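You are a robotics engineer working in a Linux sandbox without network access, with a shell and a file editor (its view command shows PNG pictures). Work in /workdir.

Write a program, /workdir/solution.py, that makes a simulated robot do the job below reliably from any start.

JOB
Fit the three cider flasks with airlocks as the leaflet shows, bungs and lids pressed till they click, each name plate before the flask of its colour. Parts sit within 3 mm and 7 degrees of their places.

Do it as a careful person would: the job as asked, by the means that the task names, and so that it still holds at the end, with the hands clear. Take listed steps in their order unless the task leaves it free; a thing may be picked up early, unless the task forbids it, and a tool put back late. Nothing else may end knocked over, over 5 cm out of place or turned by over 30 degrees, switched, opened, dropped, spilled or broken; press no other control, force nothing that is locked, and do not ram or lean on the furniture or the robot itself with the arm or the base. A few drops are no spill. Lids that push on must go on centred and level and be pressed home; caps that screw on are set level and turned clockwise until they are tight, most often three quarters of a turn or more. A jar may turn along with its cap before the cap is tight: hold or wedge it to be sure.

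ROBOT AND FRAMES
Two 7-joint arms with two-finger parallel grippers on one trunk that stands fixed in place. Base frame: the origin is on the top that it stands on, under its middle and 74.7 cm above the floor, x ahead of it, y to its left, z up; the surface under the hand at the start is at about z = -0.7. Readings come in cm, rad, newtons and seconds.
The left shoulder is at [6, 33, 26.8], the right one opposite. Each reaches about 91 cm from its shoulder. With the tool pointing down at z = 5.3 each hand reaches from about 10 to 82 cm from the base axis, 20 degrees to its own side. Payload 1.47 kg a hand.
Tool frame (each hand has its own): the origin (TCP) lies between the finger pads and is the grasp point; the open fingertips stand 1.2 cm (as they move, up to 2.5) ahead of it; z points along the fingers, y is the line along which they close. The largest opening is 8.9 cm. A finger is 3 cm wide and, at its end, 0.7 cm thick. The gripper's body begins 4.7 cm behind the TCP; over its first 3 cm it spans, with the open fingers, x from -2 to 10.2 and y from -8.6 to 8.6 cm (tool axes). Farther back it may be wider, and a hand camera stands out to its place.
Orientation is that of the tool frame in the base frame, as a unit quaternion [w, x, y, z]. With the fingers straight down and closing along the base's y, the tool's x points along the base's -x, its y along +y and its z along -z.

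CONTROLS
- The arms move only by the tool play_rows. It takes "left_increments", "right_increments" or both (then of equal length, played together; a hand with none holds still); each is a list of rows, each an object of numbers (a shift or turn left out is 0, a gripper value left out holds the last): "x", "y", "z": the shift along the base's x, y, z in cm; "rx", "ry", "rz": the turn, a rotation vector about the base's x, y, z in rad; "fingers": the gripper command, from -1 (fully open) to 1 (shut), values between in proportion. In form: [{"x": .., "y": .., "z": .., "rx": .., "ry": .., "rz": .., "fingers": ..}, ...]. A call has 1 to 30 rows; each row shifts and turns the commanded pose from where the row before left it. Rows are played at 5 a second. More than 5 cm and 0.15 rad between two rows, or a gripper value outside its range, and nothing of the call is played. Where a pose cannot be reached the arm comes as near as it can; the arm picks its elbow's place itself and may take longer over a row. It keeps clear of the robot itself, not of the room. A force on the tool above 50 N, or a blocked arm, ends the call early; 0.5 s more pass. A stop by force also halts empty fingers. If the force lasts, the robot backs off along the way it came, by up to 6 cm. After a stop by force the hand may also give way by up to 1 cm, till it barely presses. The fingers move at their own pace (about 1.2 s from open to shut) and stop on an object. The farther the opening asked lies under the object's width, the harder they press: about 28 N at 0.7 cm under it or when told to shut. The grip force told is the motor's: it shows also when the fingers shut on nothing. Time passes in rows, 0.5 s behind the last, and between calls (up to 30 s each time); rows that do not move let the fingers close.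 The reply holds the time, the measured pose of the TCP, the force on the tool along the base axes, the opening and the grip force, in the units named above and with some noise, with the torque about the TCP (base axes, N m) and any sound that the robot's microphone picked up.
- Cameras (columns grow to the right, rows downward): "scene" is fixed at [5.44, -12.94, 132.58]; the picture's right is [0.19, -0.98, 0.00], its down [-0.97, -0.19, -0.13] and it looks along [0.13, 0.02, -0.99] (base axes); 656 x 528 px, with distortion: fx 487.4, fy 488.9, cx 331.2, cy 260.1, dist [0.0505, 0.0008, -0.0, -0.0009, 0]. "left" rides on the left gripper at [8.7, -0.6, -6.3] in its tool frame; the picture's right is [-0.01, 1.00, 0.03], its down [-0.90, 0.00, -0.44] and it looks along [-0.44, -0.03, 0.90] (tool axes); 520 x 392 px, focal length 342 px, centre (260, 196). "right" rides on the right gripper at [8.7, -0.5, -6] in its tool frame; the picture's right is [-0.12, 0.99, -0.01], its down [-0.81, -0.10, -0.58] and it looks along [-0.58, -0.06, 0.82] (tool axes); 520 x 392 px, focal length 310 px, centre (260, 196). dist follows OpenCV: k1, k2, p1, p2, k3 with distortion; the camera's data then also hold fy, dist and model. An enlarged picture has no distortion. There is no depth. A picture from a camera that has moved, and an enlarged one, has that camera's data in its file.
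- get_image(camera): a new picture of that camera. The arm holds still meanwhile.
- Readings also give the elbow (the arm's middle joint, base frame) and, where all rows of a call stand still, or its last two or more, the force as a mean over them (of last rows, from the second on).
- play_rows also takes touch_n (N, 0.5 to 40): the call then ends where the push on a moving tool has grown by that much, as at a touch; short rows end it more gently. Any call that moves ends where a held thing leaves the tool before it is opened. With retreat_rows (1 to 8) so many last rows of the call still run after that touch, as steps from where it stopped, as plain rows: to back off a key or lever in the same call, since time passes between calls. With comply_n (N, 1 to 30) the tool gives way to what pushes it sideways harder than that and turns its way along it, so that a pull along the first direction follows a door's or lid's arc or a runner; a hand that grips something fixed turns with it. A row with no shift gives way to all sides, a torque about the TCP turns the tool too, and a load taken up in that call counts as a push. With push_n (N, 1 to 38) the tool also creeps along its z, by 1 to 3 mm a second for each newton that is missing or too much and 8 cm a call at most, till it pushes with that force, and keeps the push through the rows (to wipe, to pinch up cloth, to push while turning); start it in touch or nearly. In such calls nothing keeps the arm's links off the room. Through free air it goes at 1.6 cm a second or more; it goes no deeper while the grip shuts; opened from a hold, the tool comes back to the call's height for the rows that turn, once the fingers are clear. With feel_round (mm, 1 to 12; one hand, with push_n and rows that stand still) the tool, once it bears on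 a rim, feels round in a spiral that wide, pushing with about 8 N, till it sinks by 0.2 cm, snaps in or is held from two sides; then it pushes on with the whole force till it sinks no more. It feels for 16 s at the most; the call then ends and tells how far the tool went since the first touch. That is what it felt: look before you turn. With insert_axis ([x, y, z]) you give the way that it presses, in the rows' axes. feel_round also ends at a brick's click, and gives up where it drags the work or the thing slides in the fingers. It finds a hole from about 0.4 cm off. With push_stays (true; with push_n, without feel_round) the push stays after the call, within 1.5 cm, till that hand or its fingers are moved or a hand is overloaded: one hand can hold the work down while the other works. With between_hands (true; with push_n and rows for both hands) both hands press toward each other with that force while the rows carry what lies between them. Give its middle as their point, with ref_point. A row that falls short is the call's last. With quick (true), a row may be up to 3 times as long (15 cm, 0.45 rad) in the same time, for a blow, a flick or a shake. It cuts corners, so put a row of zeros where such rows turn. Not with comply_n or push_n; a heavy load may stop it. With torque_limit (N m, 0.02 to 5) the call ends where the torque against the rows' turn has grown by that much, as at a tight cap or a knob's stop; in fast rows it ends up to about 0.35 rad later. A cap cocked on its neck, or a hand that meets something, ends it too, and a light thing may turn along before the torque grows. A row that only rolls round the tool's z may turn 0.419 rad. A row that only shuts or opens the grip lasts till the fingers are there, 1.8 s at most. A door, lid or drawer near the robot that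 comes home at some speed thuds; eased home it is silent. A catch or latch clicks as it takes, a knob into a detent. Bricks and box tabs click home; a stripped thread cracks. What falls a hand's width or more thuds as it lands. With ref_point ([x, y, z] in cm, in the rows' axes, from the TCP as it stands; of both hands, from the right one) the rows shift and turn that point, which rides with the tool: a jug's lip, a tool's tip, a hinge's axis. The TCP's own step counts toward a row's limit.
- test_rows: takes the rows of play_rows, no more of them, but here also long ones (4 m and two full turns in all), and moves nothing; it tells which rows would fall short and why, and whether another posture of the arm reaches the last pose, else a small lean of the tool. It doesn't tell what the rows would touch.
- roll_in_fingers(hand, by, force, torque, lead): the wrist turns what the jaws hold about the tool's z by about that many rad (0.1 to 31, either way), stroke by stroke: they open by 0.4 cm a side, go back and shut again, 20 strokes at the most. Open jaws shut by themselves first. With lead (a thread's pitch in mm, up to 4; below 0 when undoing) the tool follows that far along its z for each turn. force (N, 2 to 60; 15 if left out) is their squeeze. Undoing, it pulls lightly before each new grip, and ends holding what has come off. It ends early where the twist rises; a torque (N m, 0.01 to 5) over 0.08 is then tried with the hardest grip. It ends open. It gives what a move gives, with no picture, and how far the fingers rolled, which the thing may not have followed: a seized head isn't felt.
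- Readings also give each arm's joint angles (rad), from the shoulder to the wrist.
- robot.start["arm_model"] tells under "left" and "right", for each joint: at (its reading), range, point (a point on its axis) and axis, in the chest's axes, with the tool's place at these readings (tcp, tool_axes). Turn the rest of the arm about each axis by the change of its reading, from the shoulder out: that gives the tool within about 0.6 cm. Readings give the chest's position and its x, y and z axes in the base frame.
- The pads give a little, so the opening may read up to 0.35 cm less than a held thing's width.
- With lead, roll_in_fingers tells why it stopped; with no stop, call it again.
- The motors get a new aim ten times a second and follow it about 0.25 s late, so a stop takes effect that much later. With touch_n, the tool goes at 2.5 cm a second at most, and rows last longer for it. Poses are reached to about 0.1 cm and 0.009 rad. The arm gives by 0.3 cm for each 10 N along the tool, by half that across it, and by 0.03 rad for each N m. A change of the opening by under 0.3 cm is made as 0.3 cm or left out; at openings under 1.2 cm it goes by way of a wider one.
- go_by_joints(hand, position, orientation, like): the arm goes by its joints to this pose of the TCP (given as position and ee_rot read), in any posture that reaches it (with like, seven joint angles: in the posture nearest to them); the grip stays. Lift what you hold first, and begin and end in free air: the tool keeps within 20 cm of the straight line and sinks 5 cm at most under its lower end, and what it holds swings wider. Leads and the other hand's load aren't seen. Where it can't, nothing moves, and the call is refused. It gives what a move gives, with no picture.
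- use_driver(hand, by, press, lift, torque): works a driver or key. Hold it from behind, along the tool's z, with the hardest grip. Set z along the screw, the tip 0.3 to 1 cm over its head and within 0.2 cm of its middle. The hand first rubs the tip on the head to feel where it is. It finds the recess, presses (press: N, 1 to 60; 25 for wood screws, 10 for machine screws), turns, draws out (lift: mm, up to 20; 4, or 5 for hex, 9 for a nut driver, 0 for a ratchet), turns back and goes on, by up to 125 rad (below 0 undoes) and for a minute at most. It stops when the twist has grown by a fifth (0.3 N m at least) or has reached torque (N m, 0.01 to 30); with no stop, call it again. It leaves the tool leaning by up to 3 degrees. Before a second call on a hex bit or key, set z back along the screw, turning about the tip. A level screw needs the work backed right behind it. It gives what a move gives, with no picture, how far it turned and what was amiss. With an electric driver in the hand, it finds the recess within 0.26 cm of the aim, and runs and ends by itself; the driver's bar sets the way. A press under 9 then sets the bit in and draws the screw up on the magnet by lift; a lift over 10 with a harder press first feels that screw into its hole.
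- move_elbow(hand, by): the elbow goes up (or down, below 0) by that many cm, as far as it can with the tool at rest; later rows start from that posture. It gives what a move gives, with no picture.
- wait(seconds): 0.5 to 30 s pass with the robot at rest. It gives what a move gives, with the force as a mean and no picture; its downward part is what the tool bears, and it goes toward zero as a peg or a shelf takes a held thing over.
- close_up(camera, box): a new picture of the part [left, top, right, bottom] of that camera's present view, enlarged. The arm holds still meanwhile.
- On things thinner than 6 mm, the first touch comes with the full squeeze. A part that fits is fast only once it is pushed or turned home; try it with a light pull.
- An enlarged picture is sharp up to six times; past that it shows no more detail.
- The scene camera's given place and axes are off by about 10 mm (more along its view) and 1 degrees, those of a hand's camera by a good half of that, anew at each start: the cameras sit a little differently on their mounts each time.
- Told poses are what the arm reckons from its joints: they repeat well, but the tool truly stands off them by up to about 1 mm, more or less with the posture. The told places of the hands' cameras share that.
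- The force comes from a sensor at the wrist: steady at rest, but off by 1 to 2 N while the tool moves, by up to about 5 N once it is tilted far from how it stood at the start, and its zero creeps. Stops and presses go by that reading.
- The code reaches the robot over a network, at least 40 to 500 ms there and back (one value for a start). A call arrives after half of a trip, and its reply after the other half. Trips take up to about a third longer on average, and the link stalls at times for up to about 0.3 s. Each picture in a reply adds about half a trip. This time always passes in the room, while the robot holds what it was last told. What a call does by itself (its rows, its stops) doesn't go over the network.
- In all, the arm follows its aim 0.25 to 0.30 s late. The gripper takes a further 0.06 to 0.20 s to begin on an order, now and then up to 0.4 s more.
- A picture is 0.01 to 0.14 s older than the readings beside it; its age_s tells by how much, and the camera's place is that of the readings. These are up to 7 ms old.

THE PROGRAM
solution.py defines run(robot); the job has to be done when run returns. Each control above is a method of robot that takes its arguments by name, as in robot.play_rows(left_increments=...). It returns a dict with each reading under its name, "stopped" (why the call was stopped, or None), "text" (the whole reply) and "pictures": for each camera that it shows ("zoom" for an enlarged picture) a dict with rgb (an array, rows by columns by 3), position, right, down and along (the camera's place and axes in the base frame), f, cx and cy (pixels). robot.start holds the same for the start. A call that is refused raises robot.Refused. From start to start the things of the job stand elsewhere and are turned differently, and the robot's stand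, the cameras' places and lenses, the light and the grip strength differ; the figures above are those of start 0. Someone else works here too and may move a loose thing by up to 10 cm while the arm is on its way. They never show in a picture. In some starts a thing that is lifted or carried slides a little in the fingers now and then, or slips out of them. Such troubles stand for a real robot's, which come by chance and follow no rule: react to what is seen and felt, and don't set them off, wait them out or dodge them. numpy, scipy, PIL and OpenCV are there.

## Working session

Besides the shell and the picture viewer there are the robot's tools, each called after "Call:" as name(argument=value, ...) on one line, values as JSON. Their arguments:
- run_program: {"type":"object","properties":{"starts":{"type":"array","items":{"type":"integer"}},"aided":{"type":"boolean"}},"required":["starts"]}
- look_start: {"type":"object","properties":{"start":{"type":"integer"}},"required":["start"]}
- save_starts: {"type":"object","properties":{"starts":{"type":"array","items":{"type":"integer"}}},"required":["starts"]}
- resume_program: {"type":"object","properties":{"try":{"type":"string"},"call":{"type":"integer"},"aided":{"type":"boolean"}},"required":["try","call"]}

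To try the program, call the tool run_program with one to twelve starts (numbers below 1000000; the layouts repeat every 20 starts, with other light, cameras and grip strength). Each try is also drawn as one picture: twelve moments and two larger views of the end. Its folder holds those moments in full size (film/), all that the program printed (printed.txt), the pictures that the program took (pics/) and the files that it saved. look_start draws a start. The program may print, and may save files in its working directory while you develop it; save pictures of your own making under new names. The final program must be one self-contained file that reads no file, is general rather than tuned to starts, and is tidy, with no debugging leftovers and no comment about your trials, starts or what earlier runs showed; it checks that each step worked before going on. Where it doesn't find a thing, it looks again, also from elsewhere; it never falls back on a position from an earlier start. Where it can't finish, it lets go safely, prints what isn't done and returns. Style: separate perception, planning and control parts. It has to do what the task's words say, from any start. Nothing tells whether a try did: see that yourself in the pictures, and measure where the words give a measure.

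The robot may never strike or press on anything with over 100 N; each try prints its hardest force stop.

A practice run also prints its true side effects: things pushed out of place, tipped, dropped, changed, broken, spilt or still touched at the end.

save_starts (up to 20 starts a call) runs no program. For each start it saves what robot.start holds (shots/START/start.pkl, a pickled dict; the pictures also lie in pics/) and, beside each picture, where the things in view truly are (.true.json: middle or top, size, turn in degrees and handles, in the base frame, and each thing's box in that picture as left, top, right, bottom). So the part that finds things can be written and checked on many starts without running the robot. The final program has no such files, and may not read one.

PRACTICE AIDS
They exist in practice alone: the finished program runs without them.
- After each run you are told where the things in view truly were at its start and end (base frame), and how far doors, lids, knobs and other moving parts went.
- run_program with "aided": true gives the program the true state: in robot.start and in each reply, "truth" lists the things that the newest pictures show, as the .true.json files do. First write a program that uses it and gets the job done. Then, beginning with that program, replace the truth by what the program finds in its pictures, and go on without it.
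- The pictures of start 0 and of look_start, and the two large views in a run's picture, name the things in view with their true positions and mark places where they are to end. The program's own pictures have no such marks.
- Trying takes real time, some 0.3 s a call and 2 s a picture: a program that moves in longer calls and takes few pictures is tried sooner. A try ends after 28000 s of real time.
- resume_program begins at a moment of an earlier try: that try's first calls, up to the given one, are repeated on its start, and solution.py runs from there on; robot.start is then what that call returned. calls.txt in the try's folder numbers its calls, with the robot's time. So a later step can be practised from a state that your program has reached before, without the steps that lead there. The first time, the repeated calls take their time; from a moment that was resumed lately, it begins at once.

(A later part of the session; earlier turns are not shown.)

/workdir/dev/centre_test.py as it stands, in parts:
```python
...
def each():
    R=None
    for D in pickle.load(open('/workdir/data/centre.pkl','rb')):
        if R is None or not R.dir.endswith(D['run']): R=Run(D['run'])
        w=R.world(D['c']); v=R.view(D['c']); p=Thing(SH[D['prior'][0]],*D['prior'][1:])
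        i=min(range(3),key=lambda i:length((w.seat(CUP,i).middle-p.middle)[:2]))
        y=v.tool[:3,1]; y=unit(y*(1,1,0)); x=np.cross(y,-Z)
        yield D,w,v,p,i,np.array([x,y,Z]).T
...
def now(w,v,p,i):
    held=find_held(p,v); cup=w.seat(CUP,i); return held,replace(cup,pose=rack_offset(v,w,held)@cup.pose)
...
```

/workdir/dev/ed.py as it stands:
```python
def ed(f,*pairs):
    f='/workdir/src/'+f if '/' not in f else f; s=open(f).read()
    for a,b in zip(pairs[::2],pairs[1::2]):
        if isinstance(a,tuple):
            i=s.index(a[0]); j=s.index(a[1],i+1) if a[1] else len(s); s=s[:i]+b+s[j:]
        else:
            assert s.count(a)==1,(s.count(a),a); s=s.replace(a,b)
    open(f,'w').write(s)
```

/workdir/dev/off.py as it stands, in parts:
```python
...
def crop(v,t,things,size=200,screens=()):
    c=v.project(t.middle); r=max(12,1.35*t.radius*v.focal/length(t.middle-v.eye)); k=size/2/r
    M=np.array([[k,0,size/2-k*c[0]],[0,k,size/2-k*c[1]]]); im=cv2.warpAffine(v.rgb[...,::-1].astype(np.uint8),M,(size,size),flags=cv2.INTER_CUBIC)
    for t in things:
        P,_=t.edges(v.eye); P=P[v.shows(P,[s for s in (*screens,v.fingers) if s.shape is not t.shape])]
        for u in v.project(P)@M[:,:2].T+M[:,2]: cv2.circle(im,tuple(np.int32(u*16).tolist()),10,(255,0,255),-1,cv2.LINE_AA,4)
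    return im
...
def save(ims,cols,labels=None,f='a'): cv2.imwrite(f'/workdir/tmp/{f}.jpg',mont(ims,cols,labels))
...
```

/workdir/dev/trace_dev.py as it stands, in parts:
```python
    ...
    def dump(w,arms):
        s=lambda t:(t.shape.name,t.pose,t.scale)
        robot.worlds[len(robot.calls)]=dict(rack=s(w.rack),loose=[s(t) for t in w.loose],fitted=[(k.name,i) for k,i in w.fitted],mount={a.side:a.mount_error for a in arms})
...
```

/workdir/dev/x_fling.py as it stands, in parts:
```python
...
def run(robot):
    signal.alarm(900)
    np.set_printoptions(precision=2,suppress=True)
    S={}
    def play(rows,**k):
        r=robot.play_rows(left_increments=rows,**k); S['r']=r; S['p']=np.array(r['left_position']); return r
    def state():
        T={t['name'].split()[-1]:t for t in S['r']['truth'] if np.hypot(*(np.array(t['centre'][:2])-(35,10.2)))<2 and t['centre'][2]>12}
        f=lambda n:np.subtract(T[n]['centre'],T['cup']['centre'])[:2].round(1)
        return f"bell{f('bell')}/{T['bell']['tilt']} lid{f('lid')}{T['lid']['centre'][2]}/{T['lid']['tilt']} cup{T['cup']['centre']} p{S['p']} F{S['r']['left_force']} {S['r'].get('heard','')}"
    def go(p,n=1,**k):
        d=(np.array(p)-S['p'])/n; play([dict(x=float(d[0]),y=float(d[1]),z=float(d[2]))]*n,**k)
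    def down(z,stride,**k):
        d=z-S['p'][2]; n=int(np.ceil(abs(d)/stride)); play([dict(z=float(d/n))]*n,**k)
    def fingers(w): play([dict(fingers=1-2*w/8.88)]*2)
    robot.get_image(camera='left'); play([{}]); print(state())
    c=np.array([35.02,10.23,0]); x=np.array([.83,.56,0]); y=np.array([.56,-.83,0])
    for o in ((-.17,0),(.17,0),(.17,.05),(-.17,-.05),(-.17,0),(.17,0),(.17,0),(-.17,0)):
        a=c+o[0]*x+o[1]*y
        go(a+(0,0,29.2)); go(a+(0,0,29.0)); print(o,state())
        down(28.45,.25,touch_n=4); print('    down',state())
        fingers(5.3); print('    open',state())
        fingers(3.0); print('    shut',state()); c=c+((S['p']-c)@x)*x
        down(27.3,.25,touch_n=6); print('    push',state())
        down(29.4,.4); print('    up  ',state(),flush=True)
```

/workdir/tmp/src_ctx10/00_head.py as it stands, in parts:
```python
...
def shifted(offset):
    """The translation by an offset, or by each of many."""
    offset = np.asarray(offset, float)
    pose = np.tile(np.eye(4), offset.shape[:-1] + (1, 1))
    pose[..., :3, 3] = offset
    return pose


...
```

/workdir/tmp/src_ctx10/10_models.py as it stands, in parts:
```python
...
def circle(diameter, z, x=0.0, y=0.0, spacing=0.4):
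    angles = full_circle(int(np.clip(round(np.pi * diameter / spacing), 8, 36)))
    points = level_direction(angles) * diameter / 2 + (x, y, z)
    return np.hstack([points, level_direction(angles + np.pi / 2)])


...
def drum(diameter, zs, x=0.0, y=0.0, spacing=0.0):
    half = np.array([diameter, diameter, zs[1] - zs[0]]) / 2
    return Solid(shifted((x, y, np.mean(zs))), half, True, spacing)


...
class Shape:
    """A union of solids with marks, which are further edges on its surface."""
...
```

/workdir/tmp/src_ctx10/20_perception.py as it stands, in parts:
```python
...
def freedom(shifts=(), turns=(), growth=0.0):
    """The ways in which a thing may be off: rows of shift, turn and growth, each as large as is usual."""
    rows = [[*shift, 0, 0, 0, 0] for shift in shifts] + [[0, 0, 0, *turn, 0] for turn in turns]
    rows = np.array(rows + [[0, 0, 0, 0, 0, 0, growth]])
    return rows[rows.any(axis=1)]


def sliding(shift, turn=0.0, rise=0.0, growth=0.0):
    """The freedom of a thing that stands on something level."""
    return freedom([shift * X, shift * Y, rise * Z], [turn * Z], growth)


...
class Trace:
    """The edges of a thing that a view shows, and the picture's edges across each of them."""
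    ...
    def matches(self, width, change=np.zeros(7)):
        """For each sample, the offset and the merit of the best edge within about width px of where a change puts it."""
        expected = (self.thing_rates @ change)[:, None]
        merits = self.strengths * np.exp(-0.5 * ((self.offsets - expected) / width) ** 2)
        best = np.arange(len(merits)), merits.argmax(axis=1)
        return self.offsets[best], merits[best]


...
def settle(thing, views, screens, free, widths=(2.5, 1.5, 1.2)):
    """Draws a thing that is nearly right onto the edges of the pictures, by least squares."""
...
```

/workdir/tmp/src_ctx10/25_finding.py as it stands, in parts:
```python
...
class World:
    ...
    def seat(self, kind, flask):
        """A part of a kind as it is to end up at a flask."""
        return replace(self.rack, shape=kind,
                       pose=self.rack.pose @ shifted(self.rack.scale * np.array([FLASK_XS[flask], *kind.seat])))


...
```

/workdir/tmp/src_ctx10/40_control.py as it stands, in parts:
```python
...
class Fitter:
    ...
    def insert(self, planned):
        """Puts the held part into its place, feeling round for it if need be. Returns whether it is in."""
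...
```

```bash
cd /workdir; head -27 runs/030_start113/printed.txt
```

```text
bell[0.  0.1]/0 lid[-0.1  0. ]27.3/0 cup[35.0, 10.2, 21.3] p[35.02 10.28 29.83] F[0.1, 0.4, -0.1] 
(-0.17, 0) bell[0.  0.1]/0 lid[-0.2 -0.1]26.5/0 cup[35.0, 10.2, 21.3] p[34.83 10.17 29.03] F[0.2, 0.5, -0.1] 
    down bell[0.1 0.1]/0 lid[-0.2  0. ]25.8/4 cup[35.0, 10.2, 21.3] p[34.86 10.17 28.42] F[0.2, 0.4, -0.1] 
    open bell[-0.4  0.1]/3 lid[0. 0.]25.5/0 cup[35.0, 10.2, 21.3] p[34.85 10.17 28.4 ] F[0.1, 0.4, 0.0] 
    shut bell[-0.4  0.1]/4 lid[0. 0.]25.5/0 cup[35.0, 10.2, 21.3] p[34.86 10.16 28.43] F[0.3, -0.3, 0.7] 
    push bell[-0.4  0.1]/2 lid[0. 0.]25.5/0 cup[35.0, 10.2, 21.3] p[34.89 10.13 28.43] F[-0.2, 0.3, 1.1] 
    up   bell[-0.4  0.2]/4 lid[0. 0.]26.2/0 cup[35.0, 10.2, 21.3] p[34.86 10.15 29.38] F[0.1, 0.6, -0.3] 
(0.17, 0) bell[-0.2  0.2]/13 lid[0.  0.1]25.9/1 cup[35.0, 10.2, 21.3] p[34.95 10.23 29.05] F[0.0, 0.4, -0.2] 
    down bell[-0.2  0.1]/18 lid[0. 0.]25.7/3 cup[35.1, 10.2, 21.3] p[35.01 10.17 28.82] F[0.1, 0.2, 0.9] 
    open bell[-0.2  0. ]/18 lid[0. 0.]25.6/4 cup[35.1, 10.2, 21.3] p[35.01 10.18 28.82] F[0.0, 0.5, 0.2] 
    shut bell[-0.1  0.1]/18 lid[0.1 0. ]25.6/3 cup[35.0, 10.2, 21.3] p[35.01 10.17 28.82] F[0.0, 0.3, 0.3] 
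    push bell[-0.1  0.1]/18 lid[0. 0.]25.6/3 cup[35.1, 10.2, 21.3] p[35.02 10.15 28.82] F[0.1, 0.3, 0.8] 
    up   bell[-0.3  0.2]/9 lid[0.  0.1]26.2/3 cup[35.0, 10.2, 21.2] p[34.97 10.23 29.37] F[0.4, 0.4, -0.1] 
(0.17, 0.05) bell[-0.1  0.2]/17 lid[0.1 0.1]25.8/3 cup[35.1, 10.3, 21.3] p[35.15 10.32 28.95] F[0.0, 0.5, 0.1] 
    down bell[0.  0.2]/17 lid[0.1 0.1]25.7/3 cup[35.1, 10.2, 21.3] p[35.15 10.25 28.89] F[0.0, 0.5, 0.5] 
    open bell[-0.1  0.1]/17 lid[0. 0.]25.7/3 cup[35.1, 10.2, 21.3] p[35.15 10.25 28.88] F[0.2, 0.8, 0.2] 
    shut bell[0.  0.1]/17 lid[0. 0.]25.6/3 cup[35.0, 10.2, 21.3] p[35.16 10.25 28.89] F[0.3, 0.5, 0.3] 
    push bell[-0.1  0.1]/17 lid[0. 0.]25.6/3 cup[35.1, 10.2, 21.2] p[35.18 10.22 28.88] F[0.0, 0.5, 0.8] 
    up   bell[-0.2  0.2]/14 lid[0. 0.]26.2/3 cup[35.1, 10.2, 21.3] p[35.15 10.24 29.4 ] F[0.1, 0.5, -0.4] 
(-0.17, -0.05) bell[-0.2  0.1]/16 lid[-0.1  0. ]25.8/3 cup[35.0, 10.2, 21.3] p[35.02 10.21 29.01] F[0.5, 0.5, -0.1] 
    down bell[-0.1  0.1]/18 lid[0. 0.]25.7/3 cup[35.0, 10.2, 21.2] p[35.07 10.21 28.9 ] F[0.6, 0.6, 0.5] 
    open bell[0.  0.1]/17 lid[0. 0.]25.7/4 cup[35.0, 10.2, 21.3] p[34.94 10.21 28.89] F[0.4, 0.4, -0.2] 
    shut bell[-0.1  0.2]/18 lid[0.  0.1]25.7/2 cup[35.0, 10.2, 21.3] p[34.94 10.21 28.89] F[0.5, 0.3, 0.0] 
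    push bell[0.  0.1]/18 lid[0. 0.]25.7/2 cup[35.0, 10.2, 21.3] p[34.98 10.16 28.88] F[0.4, 0.4, 0.3] 
    up   bell[-0.1  0.1]/16 lid[0.  0.1]26.2/2 cup[35.0, 10.2, 21.2] p[34.94 10.21 29.42] F[0.3, 0.4, -0.1] 
(-0.17, 0) bell[-0.2  0.1]/16 lid[-0.1  0. ]25.7/2 cup[35.0, 10.2, 21.3] p[34.83 10.11 28.96] F[0.3, 0.6, 0.0] 
    down bell[-0.2  0. ]/17 lid[-0.1 -0.1]25.7/2 cup[35.0, 10.2, 21.3] p[34.86 10.07 28.92] F[0.2, 0.6, 0.3] 
```

```bash
cd /workdir
python - <<'E'
import sys; sys.path.insert(0,'dev')
from ed import ed
ed('dev/x_fling.py',("    c=np.array([35.02","flush=True)"),'''    c=np.array([35.08,10.21,0]); x=np.array([.83,.56,0]); y=np.array([.56,-.83,0])
    for o in (0,.05,-.05,.08,-.08,.11,-.11,.14,-.14,.17,-.17,.2,-.2):
        a=c+o*x
        go(a+(0,0,29.1)); go(a+(0,0,28.9)); go(a+(0,0,28.55)); print(o,(S['p']-c)[:2],state())
        down(27.3,.25,touch_n=4); print('    push',state())
        down(29.2,.4); print('    up  ',state(),flush=True)''')
E
tail -12 dev/x_fling.py; cp dev/x_fling.py solution.py
```

```text
    def go(p,n=1,**k):
        d=(np.array(p)-S['p'])/n; play([dict(x=float(d[0]),y=float(d[1]),z=float(d[2]))]*n,**k)
    def down(z,stride,**k):
        d=z-S['p'][2]; n=int(np.ceil(abs(d)/stride)); play([dict(z=float(d/n))]*n,**k)
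    def fingers(w): play([dict(fingers=1-2*w/8.88)]*2)
    robot.get_image(camera='left'); play([{}]); print(state())
    c=np.array([35.08,10.21,0]); x=np.array([.83,.56,0]); y=np.array([.56,-.83,0])
    for o in (0,.05,-.05,.08,-.08,.11,-.11,.14,-.14,.17,-.17,.2,-.2):
        a=c+o*x
        go(a+(0,0,29.1)); go(a+(0,0,28.9)); go(a+(0,0,28.55)); print(o,(S['p']-c)[:2],state())
        down(27.3,.25,touch_n=4); print('    push',state())
        down(29.2,.4); print('    up  ',state(),flush=True)flush=True)
```

```bash
cd /workdir; sed -i 's/flush=True)flush=True)/flush=True)/' dev/x_fling.py; python -m py_compile dev/x_fling.py && cp dev/x_fling.py solution.py; cat dev/ed.py
```

```text
def ed(f,*pairs):
    f='/workdir/src/'+f if '/' not in f else f; s=open(f).read()
    for a,b in zip(pairs[::2],pairs[1::2]):
        if isinstance(a,tuple):
            i=s.index(a[0]); j=s.index(a[1],i+1) if a[1] else len(s); s=s[:i]+b+s[j:]
        else:
            assert s.count(a)==1,(s.count(a),a); s=s.replace(a,b)
    open(f,'w').write(s)
```

Call:
resume_program(try="028_start113", call=473, aided=true)

```text
start 113: the program ran to its end; ended at 797 s after 67 calls; force stops 0; side effects: tf lid is still touched; picture: runs/031_start113/film.png
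truly, at the start (base frame, cm): airlock cup middle [36.1, 51.3, 3.8], turned 108.0 degrees; airlock bell middle [28.9, -30.7, 1.6], turned -175.0 degrees; red name plate middle [33.9, -17.9, 2.7], turned 96.0 degrees; airlock cup middle [51.7, 58.1, 3.8], turned 65.0 degrees; airlock bell middle [17.7, 68.7, 1.6], turned 80.0 degrees; yellow name plate middle [34.7, -26.1, 2.7], turned -84.0 degrees; airlock cup middle [47.7, 68.8, 3.8], turned -50.0 degrees; airlock bell middle [49.2, 26.3, 1.6], turned -25.0 degrees; green name plate middle [33.1, -9.8, 2.7], turned -84.0 degrees; rubber bung middle [49.8, 8.4, 1.3], turned -134.0 degrees; airlock lid middle [40.2, 59.0, 1.0], turned -90.0 degrees; rubber bung middle [47.6, -9.1, 1.3], turned -79.0 degrees; airlock lid middle [46.9, -23.3, 1.0], turned 109.0 degrees; rubber bung middle [41.0, 66.8, 1.3], turned 124.0 degrees; airlock lid middle [58.4, 42.6, 1.0], turned 172.0 degrees; airlock rest middle [27.8, 57.8, 1.2], turned -93.0 degrees
truly, at the end (base frame, cm): airlock cup middle [35.0, 10.1, 21.3], turned 41.0 degrees; airlock bell middle [35.3, 10.4, 23.8], turned -138.0 degrees; red name plate middle [22.8, 35.6, 2.6], turned 95.0 degrees; airlock cup middle [33.1, 36.3, 21.3], turned 39.0 degrees; airlock bell middle [33.9, 23.3, 23.8], turned -12.0 degrees; yellow name plate middle [23.8, 22.5, 2.6], turned -86.0 degrees; airlock cup middle [34.0, 23.3, 21.3], turned -104.0 degrees; green name plate middle [24.7, 9.5, 2.6], turned -86.0 degrees; rubber bung middle [33.1, 36.4, 18.3], turned -100.0 degrees; airlock lid middle [33.2, 54.8, 1.0], turned -47.0 degrees; rubber bung middle [35.0, 10.2, 18.3], turned -78.0 degrees; airlock lid middle [34.9, 10.1, 26.1], turned 132.0 degrees; rubber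 bung middle [34.1, 23.3, 18.3], turned 49.0 degrees; airlock lid middle [33.1, 36.3, 25.4], turned 155.0 degrees; slotted block middle [33.9, -17.9, 0.5], turned -84.0 degrees
-0.1  0.1]/0 lid[0. 0.]25.5/1 cup[35.1, 10.2, 21.3] p[35.14 10.2  28.64] F[-0.2, 0.6, 1.2] 
    up   bell[-0.1  0.1]/0 lid[0. 0.]26.1/1 cup[35.1, 10.2, 21.3] p[35.13 10.24 29.23] F[-0.1, 0.5, -0.1] 
-0.11 [-0.01 -0.04] bell[-0.2 -0.1]/0 lid[0.1 0. ]25.5/1 cup[35.0, 10.2, 21.3] p[35.07 10.17 28.63] F[-0.4, 0.2, 1.8] 
    push bell[-0.2 -0.1]/0 lid[0.1 0. ]25.5/1 cup[35.0, 10.2, 21.3] p[35.08 10.15 28.64] F[0.0, 0.7, 1.3] 
    up   bell[-0.2 -0.1]/0 lid[0.1 0. ]26.1/1 cup[35.0, 10.2, 21.3] p[35.06 10.16 29.18] F[0.3, 0.6, -0.1] 
0.14 [0.15 0.02] bell[0.1 0. ]/1 lid[0.1 0. ]25.5/1 cup[35.1, 10.2, 21.3] p[35.23 10.23 28.68] F[-1.6, 0.0, 2.6] 
    push bell[0.1 0. ]/1 lid[0.1 0. ]25.5/1 cup[35.1, 10.2, 21.3] p[35.19 10.23 28.66] F[-0.4, 0.4, 0.9] 
    up   bell[0.1 0.1]/0 lid[0.2 0.1]26.1/0 cup[35.1, 10.2, 21.2] p[35.27 10.29 29.22] F[-0.2, 0.6, 0.1] 
-0.14 [-0.11 -0.08] bell[-0.2 -0.2]/5 lid[0. 0.]25.5/0 cup[35.0, 10.1, 21.3] p[34.97 10.13 28.64] F[0.8, 0.7, 1.0] 
    push bell[-0.3 -0.3]/4 lid[0. 0.]25.5/0 cup[35.0, 10.1, 21.3] p[34.97 10.12 28.63] F[0.2, 0.8, 0.5] 
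    up   bell[-0.3 -0.3]/4 lid[0. 0.]26.1/0 cup[35.0, 10.1, 21.3] p[34.96 10.13 29.23] F[0.1, 0.6, -0.3] 
0.17 [0.07 0.09] bell[-0.1 -0.1]/18 lid[0. 0.]25.6/4 cup[35.1, 10.2, 21.2] p[35.15 10.3  28.76] F[-0.5, -1.0, 4.2] 
    push bell[-0.1 -0.1]/18 lid[0. 0.]25.6/3 cup[35.1, 10.2, 21.3] p[35.16 10.27 28.77] F[-0.4, 0.6, 1.0] 
    up   bell[-0.2 -0.1]/15 lid[0.1 0.1]26.0/3 cup[35.1, 10.2, 21.3] p[35.22 10.36 29.16] F[0.3, 0.6, 0.0] 
-0.17 [-0.09 -0.1 ] bell[-0.3 -0.3]/3 lid[0. 0.]25.6/2 cup[35.0, 10.1, 21.3] p[34.99 10.11 28.71] F[1.5, 1.9, 2.5] 
    push bell[-0.3 -0.2]/4 lid[0. 0.]25.5/0 cup[35.0, 10.1, 21.3] p[35.   10.11 28.67] F[0.3, 0.9, 0.6] 
    up   bell[-0.3 -0.2]/3 lid[-0.1  0. ]26.0/0 cup[35.0, 10.1, 21.3] p[34.91 10.09 29.17] F[-0.1, 0.8, -0.2] 
0.2 [0.1  0.07] bell[0.4 0.2]/2 lid[0.1 0.1]25.5/1 cup[35.1, 10.2, 21.3] p[35.18 10.28 28.7 ] F[-0.5, 0.4, 3.0] 
    push bell[0.4 0.2]/3 lid[0.1 0.1]25.5/1 cup[35.1, 10.2, 21.3] p[35.19 10.25 28.71] F[-0.3, 0.7, 0.8] 
    up   bell[0.3 0.2]/6 lid[0.1 0.1]25.9/1 cup[35.1, 10.2, 21.3] p[35.17 10.31 29.1 ] F[0.1, 0.6, -0.3] 
-0.2 [-0.11 -0.12] bell[0.1 0.1]/17 lid[0. 0.]25.6/3 cup[35.0, 10.1, 21.2] p[34.97 10.09 28.74] F[2.6, 0.7, 4.4] 
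    push bell[0.1 0.1]/17 lid[0. 0.]25.6/3 cup[35.0, 10.1, 21.3] p[34.96 10.09 28.75] F[0.7, 0.8, 0.8] 
    up   bell[0.3 0.3]/2 lid[-0.1  0. ]26.1/2 cup[35.0, 10.1, 21.3] p[34.85 10.14 29.23] F[0.4, 0.6, -0.2]
```

```bash
cd /workdir; head -19 runs/031_start113/printed.txt
```

```text
bell[0.  0.1]/0 lid[-0.1  0. ]27.3/0 cup[35.0, 10.2, 21.3] p[35.02 10.28 29.83] F[0.0, 0.4, -0.1] 
0 [0.07 0.04] bell[0.  0.1]/0 lid[0.1 0. ]26.0/0 cup[35.0, 10.2, 21.3] p[35.15 10.25 28.51] F[0.1, 0.4, -0.1] 
    push bell[0.2 0.3]/0 lid[0. 0.]25.5/0 cup[35.1, 10.2, 21.3] p[35.16 10.27 28.04] F[-0.2, 0.7, 0.7] 
    up   bell[0.2 0.3]/0 lid[0. 0.]26.7/0 cup[35.1, 10.2, 21.3] p[35.14 10.29 29.25] F[-0.1, 0.4, -0.4] 
0.05 [0.09 0.04] bell[0.2 0.3]/0 lid[0. 0.]26.0/0 cup[35.1, 10.2, 21.3] p[35.17 10.25 28.59] F[0.2, 0.5, -0.4] 
    push bell[0.2 0.3]/0 lid[0. 0.]25.5/0 cup[35.1, 10.2, 21.3] p[35.18 10.24 28.06] F[0.0, 0.6, 0.5] 
    up   bell[0.2 0.3]/0 lid[0. 0.]26.6/0 cup[35.1, 10.2, 21.3] p[35.17 10.26 29.19] F[0.0, 0.6, -0.2] 
-0.05 [-0.08 -0.06] bell[0.2 0.3]/0 lid[-0.2 -0.1]25.9/1 cup[35.1, 10.2, 21.2] p[35.   10.15 28.51] F[0.3, 0.7, 0.1] 
    push bell[-0.1  0. ]/0 lid[ 0.  -0.1]25.5/0 cup[35.0, 10.2, 21.3] p[35.06 10.16 28.13] F[0.1, 0.8, 0.8] 
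    up   bell[-0.2  0. ]/0 lid[0. 0.]26.1/1 cup[35.0, 10.2, 21.3] p[35.   10.21 29.2 ] F[0.1, 0.5, -0.1] 
0.08 [0.06 0.  ] bell[-0.2  0. ]/0 lid[0. 0.]25.5/1 cup[35.1, 10.2, 21.3] p[35.14 10.21 28.64] F[-1.0, 0.6, 2.7] 
    push bell[-0.2  0. ]/0 lid[0. 0.]25.5/1 cup[35.1, 10.2, 21.3] p[35.13 10.18 28.65] F[-0.3, 0.9, 1.0] 
    up   bell[-0.2  0.1]/0 lid[0.  0.1]26.1/1 cup[35.1, 10.2, 21.2] p[35.13 10.28 29.21] F[0.2, 0.6, -0.1] 
-0.08 [ 0.   -0.06] bell[-0.3 -0.1]/1 lid[0.1 0. ]25.5/1 cup[35.0, 10.1, 21.3] p[35.08 10.15 28.65] F[-0.7, 0.5, 2.1] 
    push bell[-0.3 -0.2]/2 lid[0.1 0. ]25.5/1 cup[35.0, 10.2, 21.3] p[35.08 10.16 28.65] F[-0.1, 0.7, 1.3] 
    up   bell[-0.3 -0.2]/2 lid[0. 0.]26.1/1 cup[35.0, 10.2, 21.3] p[35.04 10.2  29.18] F[0.3, 0.7, 0.0] 
0.11 [0.06 0.01] bell[-0.2  0.1]/0 lid[0. 0.]25.5/1 cup[35.1, 10.2, 21.3] p[35.14 10.22 28.63] F[-0.4, 0.3, 1.6] 
    push bell[-0.1  0.1]/0 lid[0. 0.]25.5/1 cup[35.1, 10.2, 21.3] p[35.14 10.2  28.64] F[-0.2, 0.6, 1.2] 
    up   bell[-0.1  0.1]/0 lid[0. 0.]26.1/1 cup[35.1, 10.2, 21.3] p[35.13 10.24 29.23] F[-0.1, 0.5, -0.1] 
```

```bash
cd /workdir
cd dev; cat > t1.py <<'E'
from centre_test import *
ims=[];lab=[]
for D,w,v,p,i,A in each():
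    if (D['run'][-3:],D['c']) in (('113',475),('109',359),('102',443),('103',596),('113',362),('102',395)):
        held,cup=now(w,v,p,i); t=replace(held,pose=shifted(-1.8*Z)@held.pose,scale=held.scale*3.3/held.radius)
        ims.append(crop(v,t,[held,cup],500,[held])); lab.append(D['run'][-3:]+' '+str(D['c']))
save(ims,3,lab)
E
python t1.py
```

```text
(no output)
```

View /workdir/tmp/a.jpg

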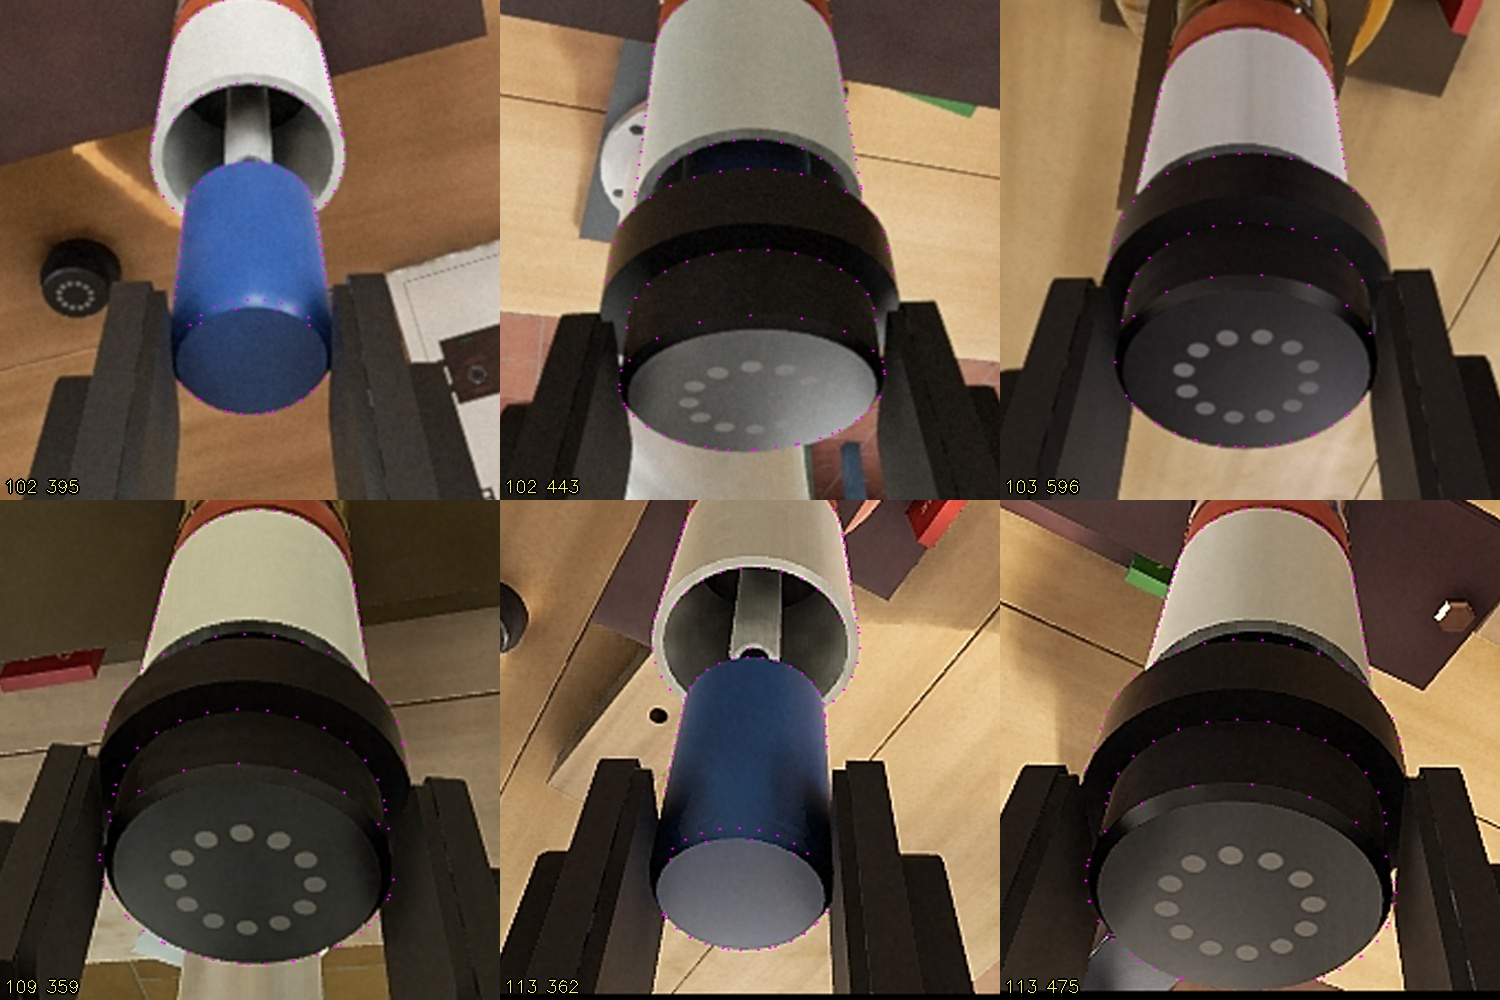

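```bash
cd /workdir/dev; cat > t2.py <<'E'
from centre_test import *
from scipy.optimize import minimize
which=sys.argv[1]
data=[]
for D,w,v,p,i,A in each():
    held,cup=now(w,v,p,i); v.told_pose=v.pose; data.append((held,cup,v,D,w))
for h,c,v,D,w in data: v.arm.mount_error=np.eye(4)
def lid(q): return Shape('lid',[drum(4.82,(0,q[0]),spacing=.3),drum(q[1],(q[0],q[2]),spacing=.3),drum(q[3],(q[2],q[4]),spacing=.3)],[circle(q[3],q[4]),circle(4.82,q[0]),circle(q[1],q[2])])
def bell(q): return Shape('bell',[drum(2.47,(0,q[0]),spacing=.2),drum(q[1],(q[0],q[2]),spacing=.2)],[circle(q[1],q[2],spacing=.2)])
def cup(q): return Shape('cup',[drum(4.22,(q[0],7.35),spacing=.3),drum(q[2],(7.35,q[3]))],[circle(q[1],7.35),circle(4.22,7.35),circle(q[4],q[3]),circle(q[2],q[3])])
mk,q0,sel={'lid':(lid,[1.15,4.0,2.2,3.7,2.4],[(h,v,[]) for h,c,v,D,w in data if h.shape is LID]),
 'bell':(bell,[3.42,2.2,3.58],[(h,v,[]) for h,c,v,D,w in data if h.shape is BELL]),
 'cup':(cup,[2.78,3.71,.95,7.83,.67],[(c,v,[h]) for h,c,v,D,w in data if h.shape is BELL])}[which]
def cost(q):
    s=mk(q); return -np.mean([np.mean(Trace(settle(replace(t,shape=s),[v],sc,freedom(.3*np.eye(3)),(2.5,1.5)),v,sc,3).matches(.8)[1]) for t,v,sc in sel[::2]])
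q=np.array(q0); best=cost(q); print(best)
for step in (.08,.04,.04,.02,.01):
    for j in range(len(q)):
        for sg in (1,-1):
            for _ in range(4):
                t=q.copy(); t[j]+=sg*step; c=cost(t)
                if c>=best: break
                q,best=t,c
    print(which,q,best,flush=True)
E
(python t2.py lid & (python t2.py bell; python t2.py cup); wait)
```

```text
-0.5969926349454058
bell [3.34 2.2  3.58] -0.6051125113976463
bell [3.38 2.16 3.58] -0.6256723323440703
-0.4514727780468838
lid [1.23 4.   2.44 3.7  2.4 ] -0.5244536182216544
bell [3.38 2.16 3.58] -0.6256723323440703
bell [3.36 2.16 3.58] -0.6257611770490478
bell [3.37 2.17 3.58] -0.6277375058161826
lid [1.31 4.   2.44 3.7  2.36] -0.5320105295033623
lid [1.31 4.   2.4  3.7  2.28] -0.5378280644421469
lid [1.27 3.98 2.4  3.68 2.28] -0.5529506473876313
lid [1.25 3.97 2.39 3.69 2.28] -0.5603286031741326
-0.8086604441840792
cup [2.78 3.71 0.95 7.91 0.67] -0.8091880773614649
cup [2.74 3.71 1.03 7.91 0.67] -0.8107464099083641
cup [2.74 3.71 1.03 7.91 0.67] -0.8107464099083641
cup [2.76 3.71 1.03 7.91 0.67] -0.8109404510312622
cup [2.76 3.71 1.03 7.91 0.68] -0.8110558507927186
```

```bash
cd /workdir/dev; cat > t1.py <<'E'
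from centre_test import *
ims=[];lab=[]
for D,w,v,p,i,A in each():
    if (D['run'][-3:],D['c']) in (('113',475),('109',359),('111',463),('103',596)):
        held,cup=now(w,v,p,i); t=replace(held,scale=held.scale*.8)
        im=crop(v,t,[],700,[held]); ims.append(np.uint8(255*(im/255)**.45)); lab.append(D['run'][-3:]+' '+str(D['c']))
        print([t for t in v.truth if 'lid' in t['name']][:1],w.rack.scale)
save(ims,2,lab)
E
python t1.py
```

```text
[{'name': 'airlock lid', 'centre': [28.8, -33.2, 23.4], 'size': [4.8, 4.8, 2.4], 'yaw': 141.0, 'tilt': 0, 'foot_top_z': [22.2, 24.5]}] 0.9591645900349502
[{'name': 'airlock lid', 'centre': [64.3, -35.9, 1.3], 'size': [5.4, 5.4, 2.6], 'yaw': 155.0, 'tilt': 0, 'foot_top_z': [0.0, 2.6]}] 1.0746084054130722
[{'name': 'airlock lid', 'centre': [36.7, -2.9, 26.4], 'size': [5.0, 5.0, 2.5], 'yaw': -138.0, 'tilt': 0, 'foot_top_z': [25.2, 27.7]}] 1.0061522735509867
[{'name': 'airlock lid', 'centre': [34.0, 23.2, 25.4], 'size': [5.2, 5.2, 2.6], 'yaw': -146.0, 'tilt': 0, 'foot_top_z': [24.1, 26.7]}] 1.0466418117898575
```

View /workdir/tmp/a.jpg

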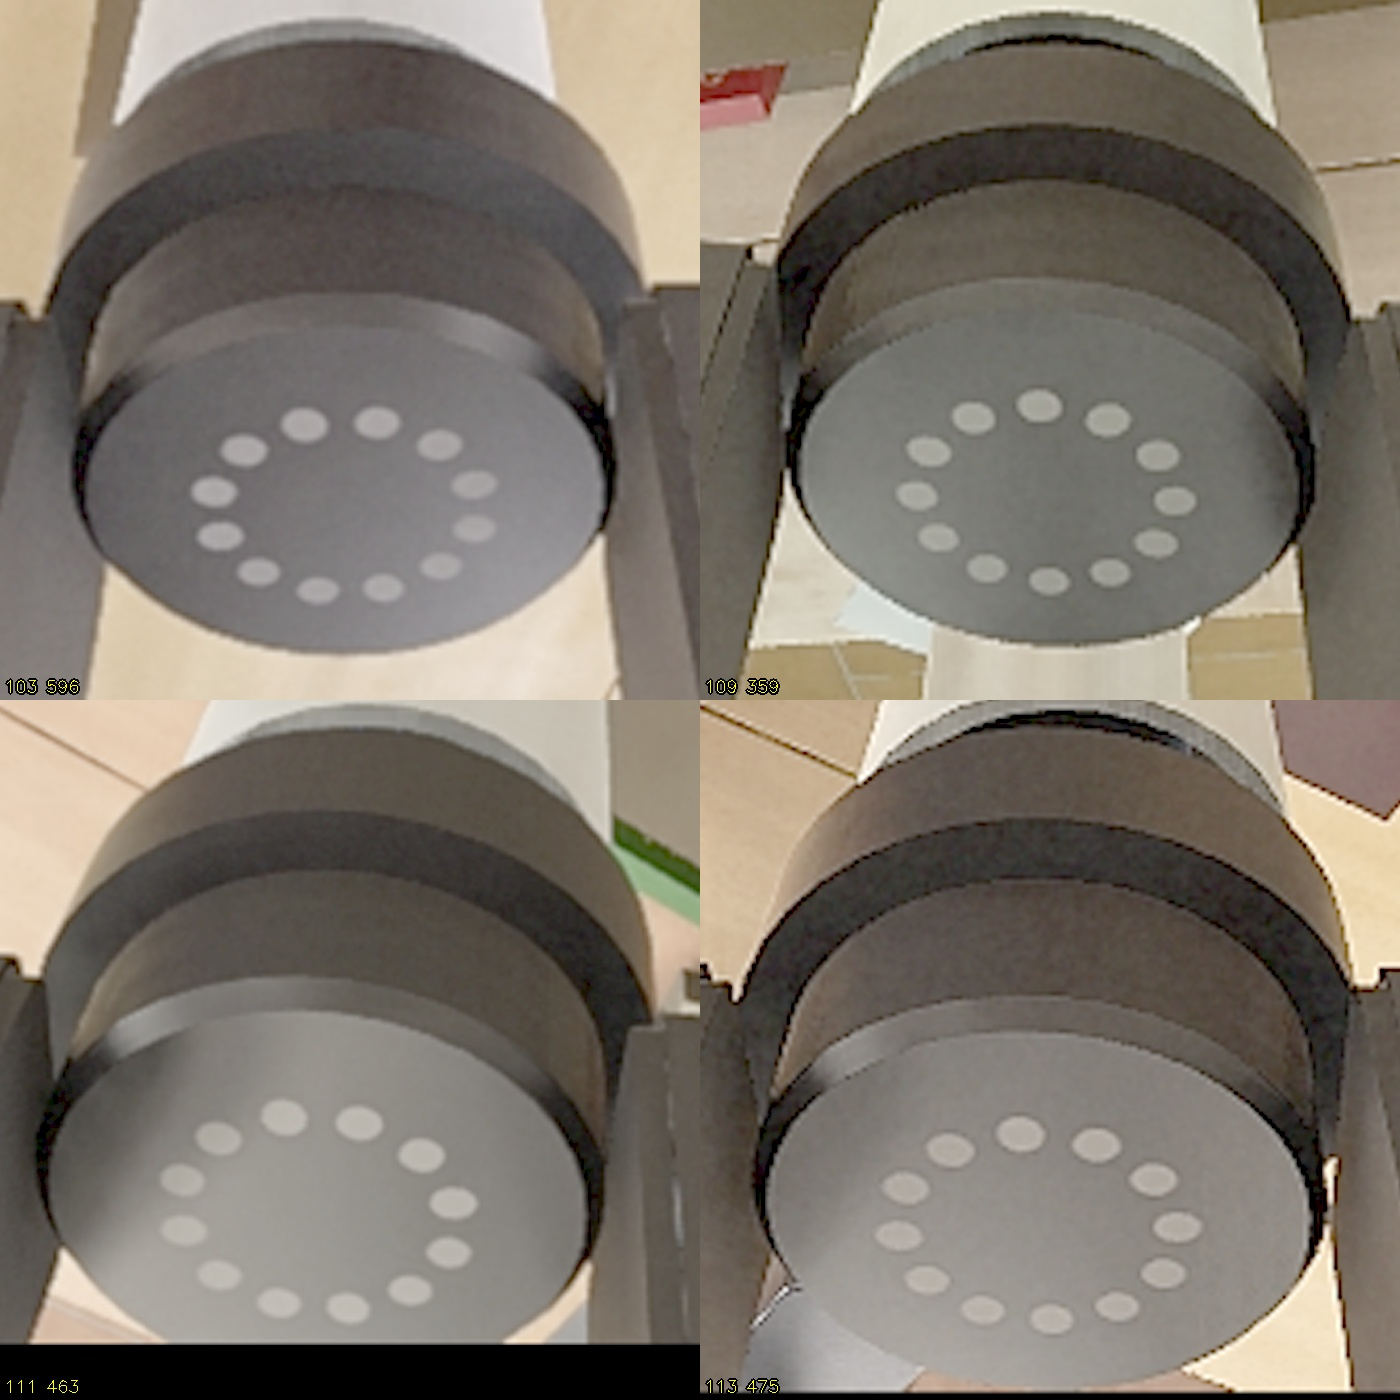

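```bash
cd /workdir/dev; python - <<'E'
from ed import ed
ed('./t2.py',("def lid(q)","def cup(q)"),'''def lid(q): return Shape('lid',[drum(4.82,(0,q[0]),spacing=.3),drum(q[1],(q[0],q[4]-q[2]),spacing=.3),drum(q[1]-2*q[3],(q[4]-q[2],q[4]))],[circle(q[1]-2*q[3],q[4]),circle(4.82,q[0]),circle(q[1],q[0]),circle(q[1],q[4]-q[2])])
def bell(q): return Shape('bell',[drum(2.47,(0,q[2]-q[0]),spacing=.2),drum(q[1],(q[2]-q[0],q[2]))],[circle(q[1],q[2],spacing=.2)])
''',"[1.15,4.0,2.2,3.7,2.4]","[1.25,4.0,.15,.15,2.45]","[3.42,2.2,3.58]","[.2,2.17,3.58]","(.08,.04,.04,.02,.01)","(.04,.02,.02,.01,.01,.005)")
E
(python t2.py lid & python t2.py bell; wait)
```

```text
-0.7110727597313172
bell [0.2  2.17 3.58] -0.7110727597313172
bell [0.2  2.17 3.58] -0.7110727597313172
-0.5667056935492023
lid [1.25 3.96 0.15 0.15 2.49] -0.6088076787209461
bell [0.2  2.17 3.58] -0.7110727597313172
bell [0.21 2.17 3.58] -0.7122645759132743
bell [0.21 2.17 3.58] -0.7122645759132743
lid [1.25 3.96 0.15 0.15 2.49] -0.6088076787209461
bell [0.21 2.17 3.58] -0.7122645759132743
lid [1.25 3.96 0.15 0.15 2.49] -0.6088076787209461
lid [1.25 3.96 0.15 0.15 2.48] -0.6088265244015852
lid [1.24 3.95 0.16 0.15 2.48] -0.6126942941408219
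lid [1.24 3.95 0.15 0.15 2.48] -0.6141759360603042
```

```bash
cd /workdir
cd dev; cat > t3.py <<'E'
from centre_test import *
np.set_printoptions(precision=3,formatter={'float':lambda x:'%+.3f'%x})
L2=Shape('lid',[drum(4.82,(0,1.24),spacing=.3),drum(3.95,(1.24,2.33),spacing=.3),drum(3.65,(2.33,2.48))],[circle(3.65,2.48),circle(4.82,1.24),circle(3.95,1.24),circle(3.95,2.33)])
B2=Shape('bell',[drum(2.47,(0,3.37),spacing=.2),drum(2.17,(3.37,3.58))],[circle(2.17,3.58,spacing=.2)])
res={}
for D,w,v,p,i,A in each():
    held,cup=now(w,v,p,i); k=p.shape.name; m=replace(held,shape=L2 if k=='lid' else B2); pm=replace(p,shape=m.shape); seat=w.seat(CUP,i)
    f3=freedom(.3*np.eye(3)); W=(2.5,1.5,1.2,1.0)
    H=dict(prior=pm,now=m,free=settle(m,[v],(),f3,W),flat=settle(fit(pm,[v],(),sliding(.2)),[v],(),sliding(.2),W))
    C=dict(prior=seat,now=cup,free=settle(cup,[v],[m],f3,W),flat=settle(fit(seat,[v],[m],sliding(.2)),[v],[m],sliding(.2),W),nowflat=settle(cup,[v],[m],sliding(.2),W))
    r=res.setdefault(k,[]); r.append(({a:(h.middle-D['held'])@A for a,h in H.items()},{a:(c.middle-D['cup'])@A for a,c in C.items()},D,v.arm.side))
pickle.dump(res,open('/workdir/tmp/t3.pkl','wb'))
for k,r in res.items():
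    print(k)
    for a in r[0][0]: e=np.array([x[0][a] for x in r]); print('  held',a,e.mean(0),e.std(0))
    for a in r[0][1]: e=np.array([x[1][a] for x in r]); print('  cup ',a,e.mean(0),e.std(0))
    for a in r[0][0]:
        for b in r[0][1]: e=np.array([x[0][a]-x[1][b] for x in r]); print('  diff %-6s %-8s'%(a,b),e.mean(0),e.std(0),'max %.2f'%abs(e[:,0]-e[:,0].mean()).max())
E
python t3.py
```

```text
bell
  held prior [-0.085 -0.008 +0.019] [+0.054 +0.025 +0.041]
  held now [-0.066 -0.002 +0.001] [+0.061 +0.042 +0.037]
  held free [-0.037 -0.002 +0.032] [+0.040 +0.042 +0.076]
  held flat [-0.041 -0.001 +0.019] [+0.077 +0.043 +0.041]
  cup  prior [-0.019 +0.007 -0.051] [+0.062 +0.062 +0.045]
  cup  now [-0.100 -0.003 +0.028] [+0.060 +0.046 +0.074]
  cup  free [-0.087 -0.003 +0.074] [+0.057 +0.045 +0.090]
  cup  flat [-0.136 -0.002 -0.051] [+0.060 +0.044 +0.045]
  cup  nowflat [-0.101 -0.003 +0.028] [+0.057 +0.045 +0.074]
  diff prior  prior    [-0.066 -0.015 +0.070] [+0.080 +0.061 +0.050] max 0.23
  diff prior  now      [+0.016 -0.006 -0.009] [+0.067 +0.043 +0.071] max 0.16
  diff prior  free     [+0.002 -0.005 -0.055] [+0.069 +0.042 +0.097] max 0.18
  diff prior  flat     [+0.051 -0.006 +0.070] [+0.063 +0.041 +0.050] max 0.15
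  diff prior  nowflat  [+0.016 -0.005 -0.009] [+0.064 +0.041 +0.071] max 0.15
  diff now    prior    [-0.047 -0.008 +0.052] [+0.095 +0.071 +0.040] max 0.25
  diff now    now      [+0.035 +0.001 -0.027] [+0.082 +0.040 +0.050] max 0.19
  diff now    free     [+0.021 +0.002 -0.073] [+0.085 +0.038 +0.078] max 0.20
  diff now    flat     [+0.070 +0.001 +0.052] [+0.074 +0.038 +0.040] max 0.18
  diff now    nowflat  [+0.035 +0.002 -0.027] [+0.079 +0.038 +0.050] max 0.18
  diff free   prior    [-0.019 -0.009 +0.083] [+0.074 +0.072 +0.061] max 0.16
  diff free   now      [+0.063 +0.001 +0.005] [+0.057 +0.040 +0.055] max 0.12
  diff free   free     [+0.050 +0.001 -0.041] [+0.057 +0.039 +0.054] max 0.12
  diff free   flat     [+0.098 +0.000 +0.083] [+0.052 +0.038 +0.061] max 0.10
  diff free   nowflat  [+0.063 +0.001 +0.005] [+0.054 +0.039 +0.055] max 0.11
  diff flat   prior    [-0.022 -0.007 +0.070] [+0.111 +0.072 +0.050] max 0.27
  diff flat   now      [+0.059 +0.002 -0.009] [+0.102 +0.040 +0.071] max 0.21
  diff flat   free     [+0.046 +0.002 -0.055] [+0.104 +0.038 +0.097] max 0.22
  diff flat   flat     [+0.095 +0.001 +0.070] [+0.095 +0.038 +0.050] max 0.22
  diff flat   nowflat  [+0.060 +0.002 -0.009] [+0.099 +0.038 +0.071] max 0.20
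lid
  held prior [-0.033 -0.016 +0.090] [+0.072 +0.034 +0.159]
  held now [+0.001 -0.007 +0.002] [+0.077 +0.045 +0.043]
  held free [+0.007 -0.005 +0.013] [+0.045 +0.042 +0.075]
  held flat [+0.067 -0.003 +0.090] [+0.129 +0.045 +0.159]
  cup  prior [-0.011 +0.002 -0.056] [+0.058 +0.059 +0.043]
  cup  now [-0.078 -0.011 +0.008] [+0.052 +0.051 +0.077]
  cup  free [-0.066 -0.013 +0.043] [+0.049 +0.054 +0.096]
  cup  flat [-0.106 -0.013 -0.056] [+0.053 +0.054 +0.043]
  cup  nowflat [-0.078 -0.013 +0.008] [+0.049 +0.054 +0.077]
  diff prior  prior    [-0.023 -0.018 +0.146] [+0.081 +0.067 +0.164] max 0.17
  diff prior  now      [+0.045 -0.005 +0.082] [+0.071 +0.053 +0.171] max 0.14
  diff prior  free     [+0.033 -0.003 +0.047] [+0.076 +0.055 +0.168] max 0.17
  diff prior  flat     [+0.073 -0.003 +0.146] [+0.072 +0.055 +0.164] max 0.15
  diff prior  nowflat  [+0.044 -0.003 +0.082] [+0.071 +0.055 +0.171] max 0.14
  diff now    prior    [+0.011 -0.009 +0.058] [+0.067 +0.076 +0.037] max 0.17
  diff now    now      [+0.078 +0.005 -0.006] [+0.068 +0.038 +0.061] max 0.17
  diff now    free     [+0.067 +0.006 -0.041] [+0.074 +0.038 +0.085] max 0.19
  diff now    flat     [+0.107 +0.006 +0.058] [+0.060 +0.039 +0.037] max 0.14
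  diff now    nowflat  [+0.078 +0.006 -0.006] [+0.069 +0.038 +0.061] max 0.17
  diff free   prior    [+0.018 -0.007 +0.069] [+0.065 +0.073 +0.060] max 0.18
  diff free   now      [+0.085 +0.007 +0.005] [+0.041 +0.037 +0.055] max 0.10
  diff free   free     [+0.074 +0.008 -0.030] [+0.043 +0.038 +0.058] max 0.11
  diff free   flat     [+0.113 +0.009 +0.069] [+0.039 +0.038 +0.060] max 0.10
  diff free   nowflat  [+0.085 +0.008 +0.005] [+0.039 +0.038 +0.055] max 0.09
  diff flat   prior    [+0.078 -0.005 +0.146] [+0.144 +0.076 +0.164] max 0.58
  diff flat   now      [+0.145 +0.008 +0.082] [+0.135 +0.041 +0.171] max 0.53
  diff flat   free     [+0.133 +0.010 +0.047] [+0.131 +0.041 +0.168] max 0.51
  diff flat   flat     [+0.173 +0.010 +0.146] [+0.123 +0.042 +0.164] max 0.50
  diff flat   nowflat  [+0.145 +0.009 +0.082] [+0.131 +0.041 +0.171] max 0.51
```

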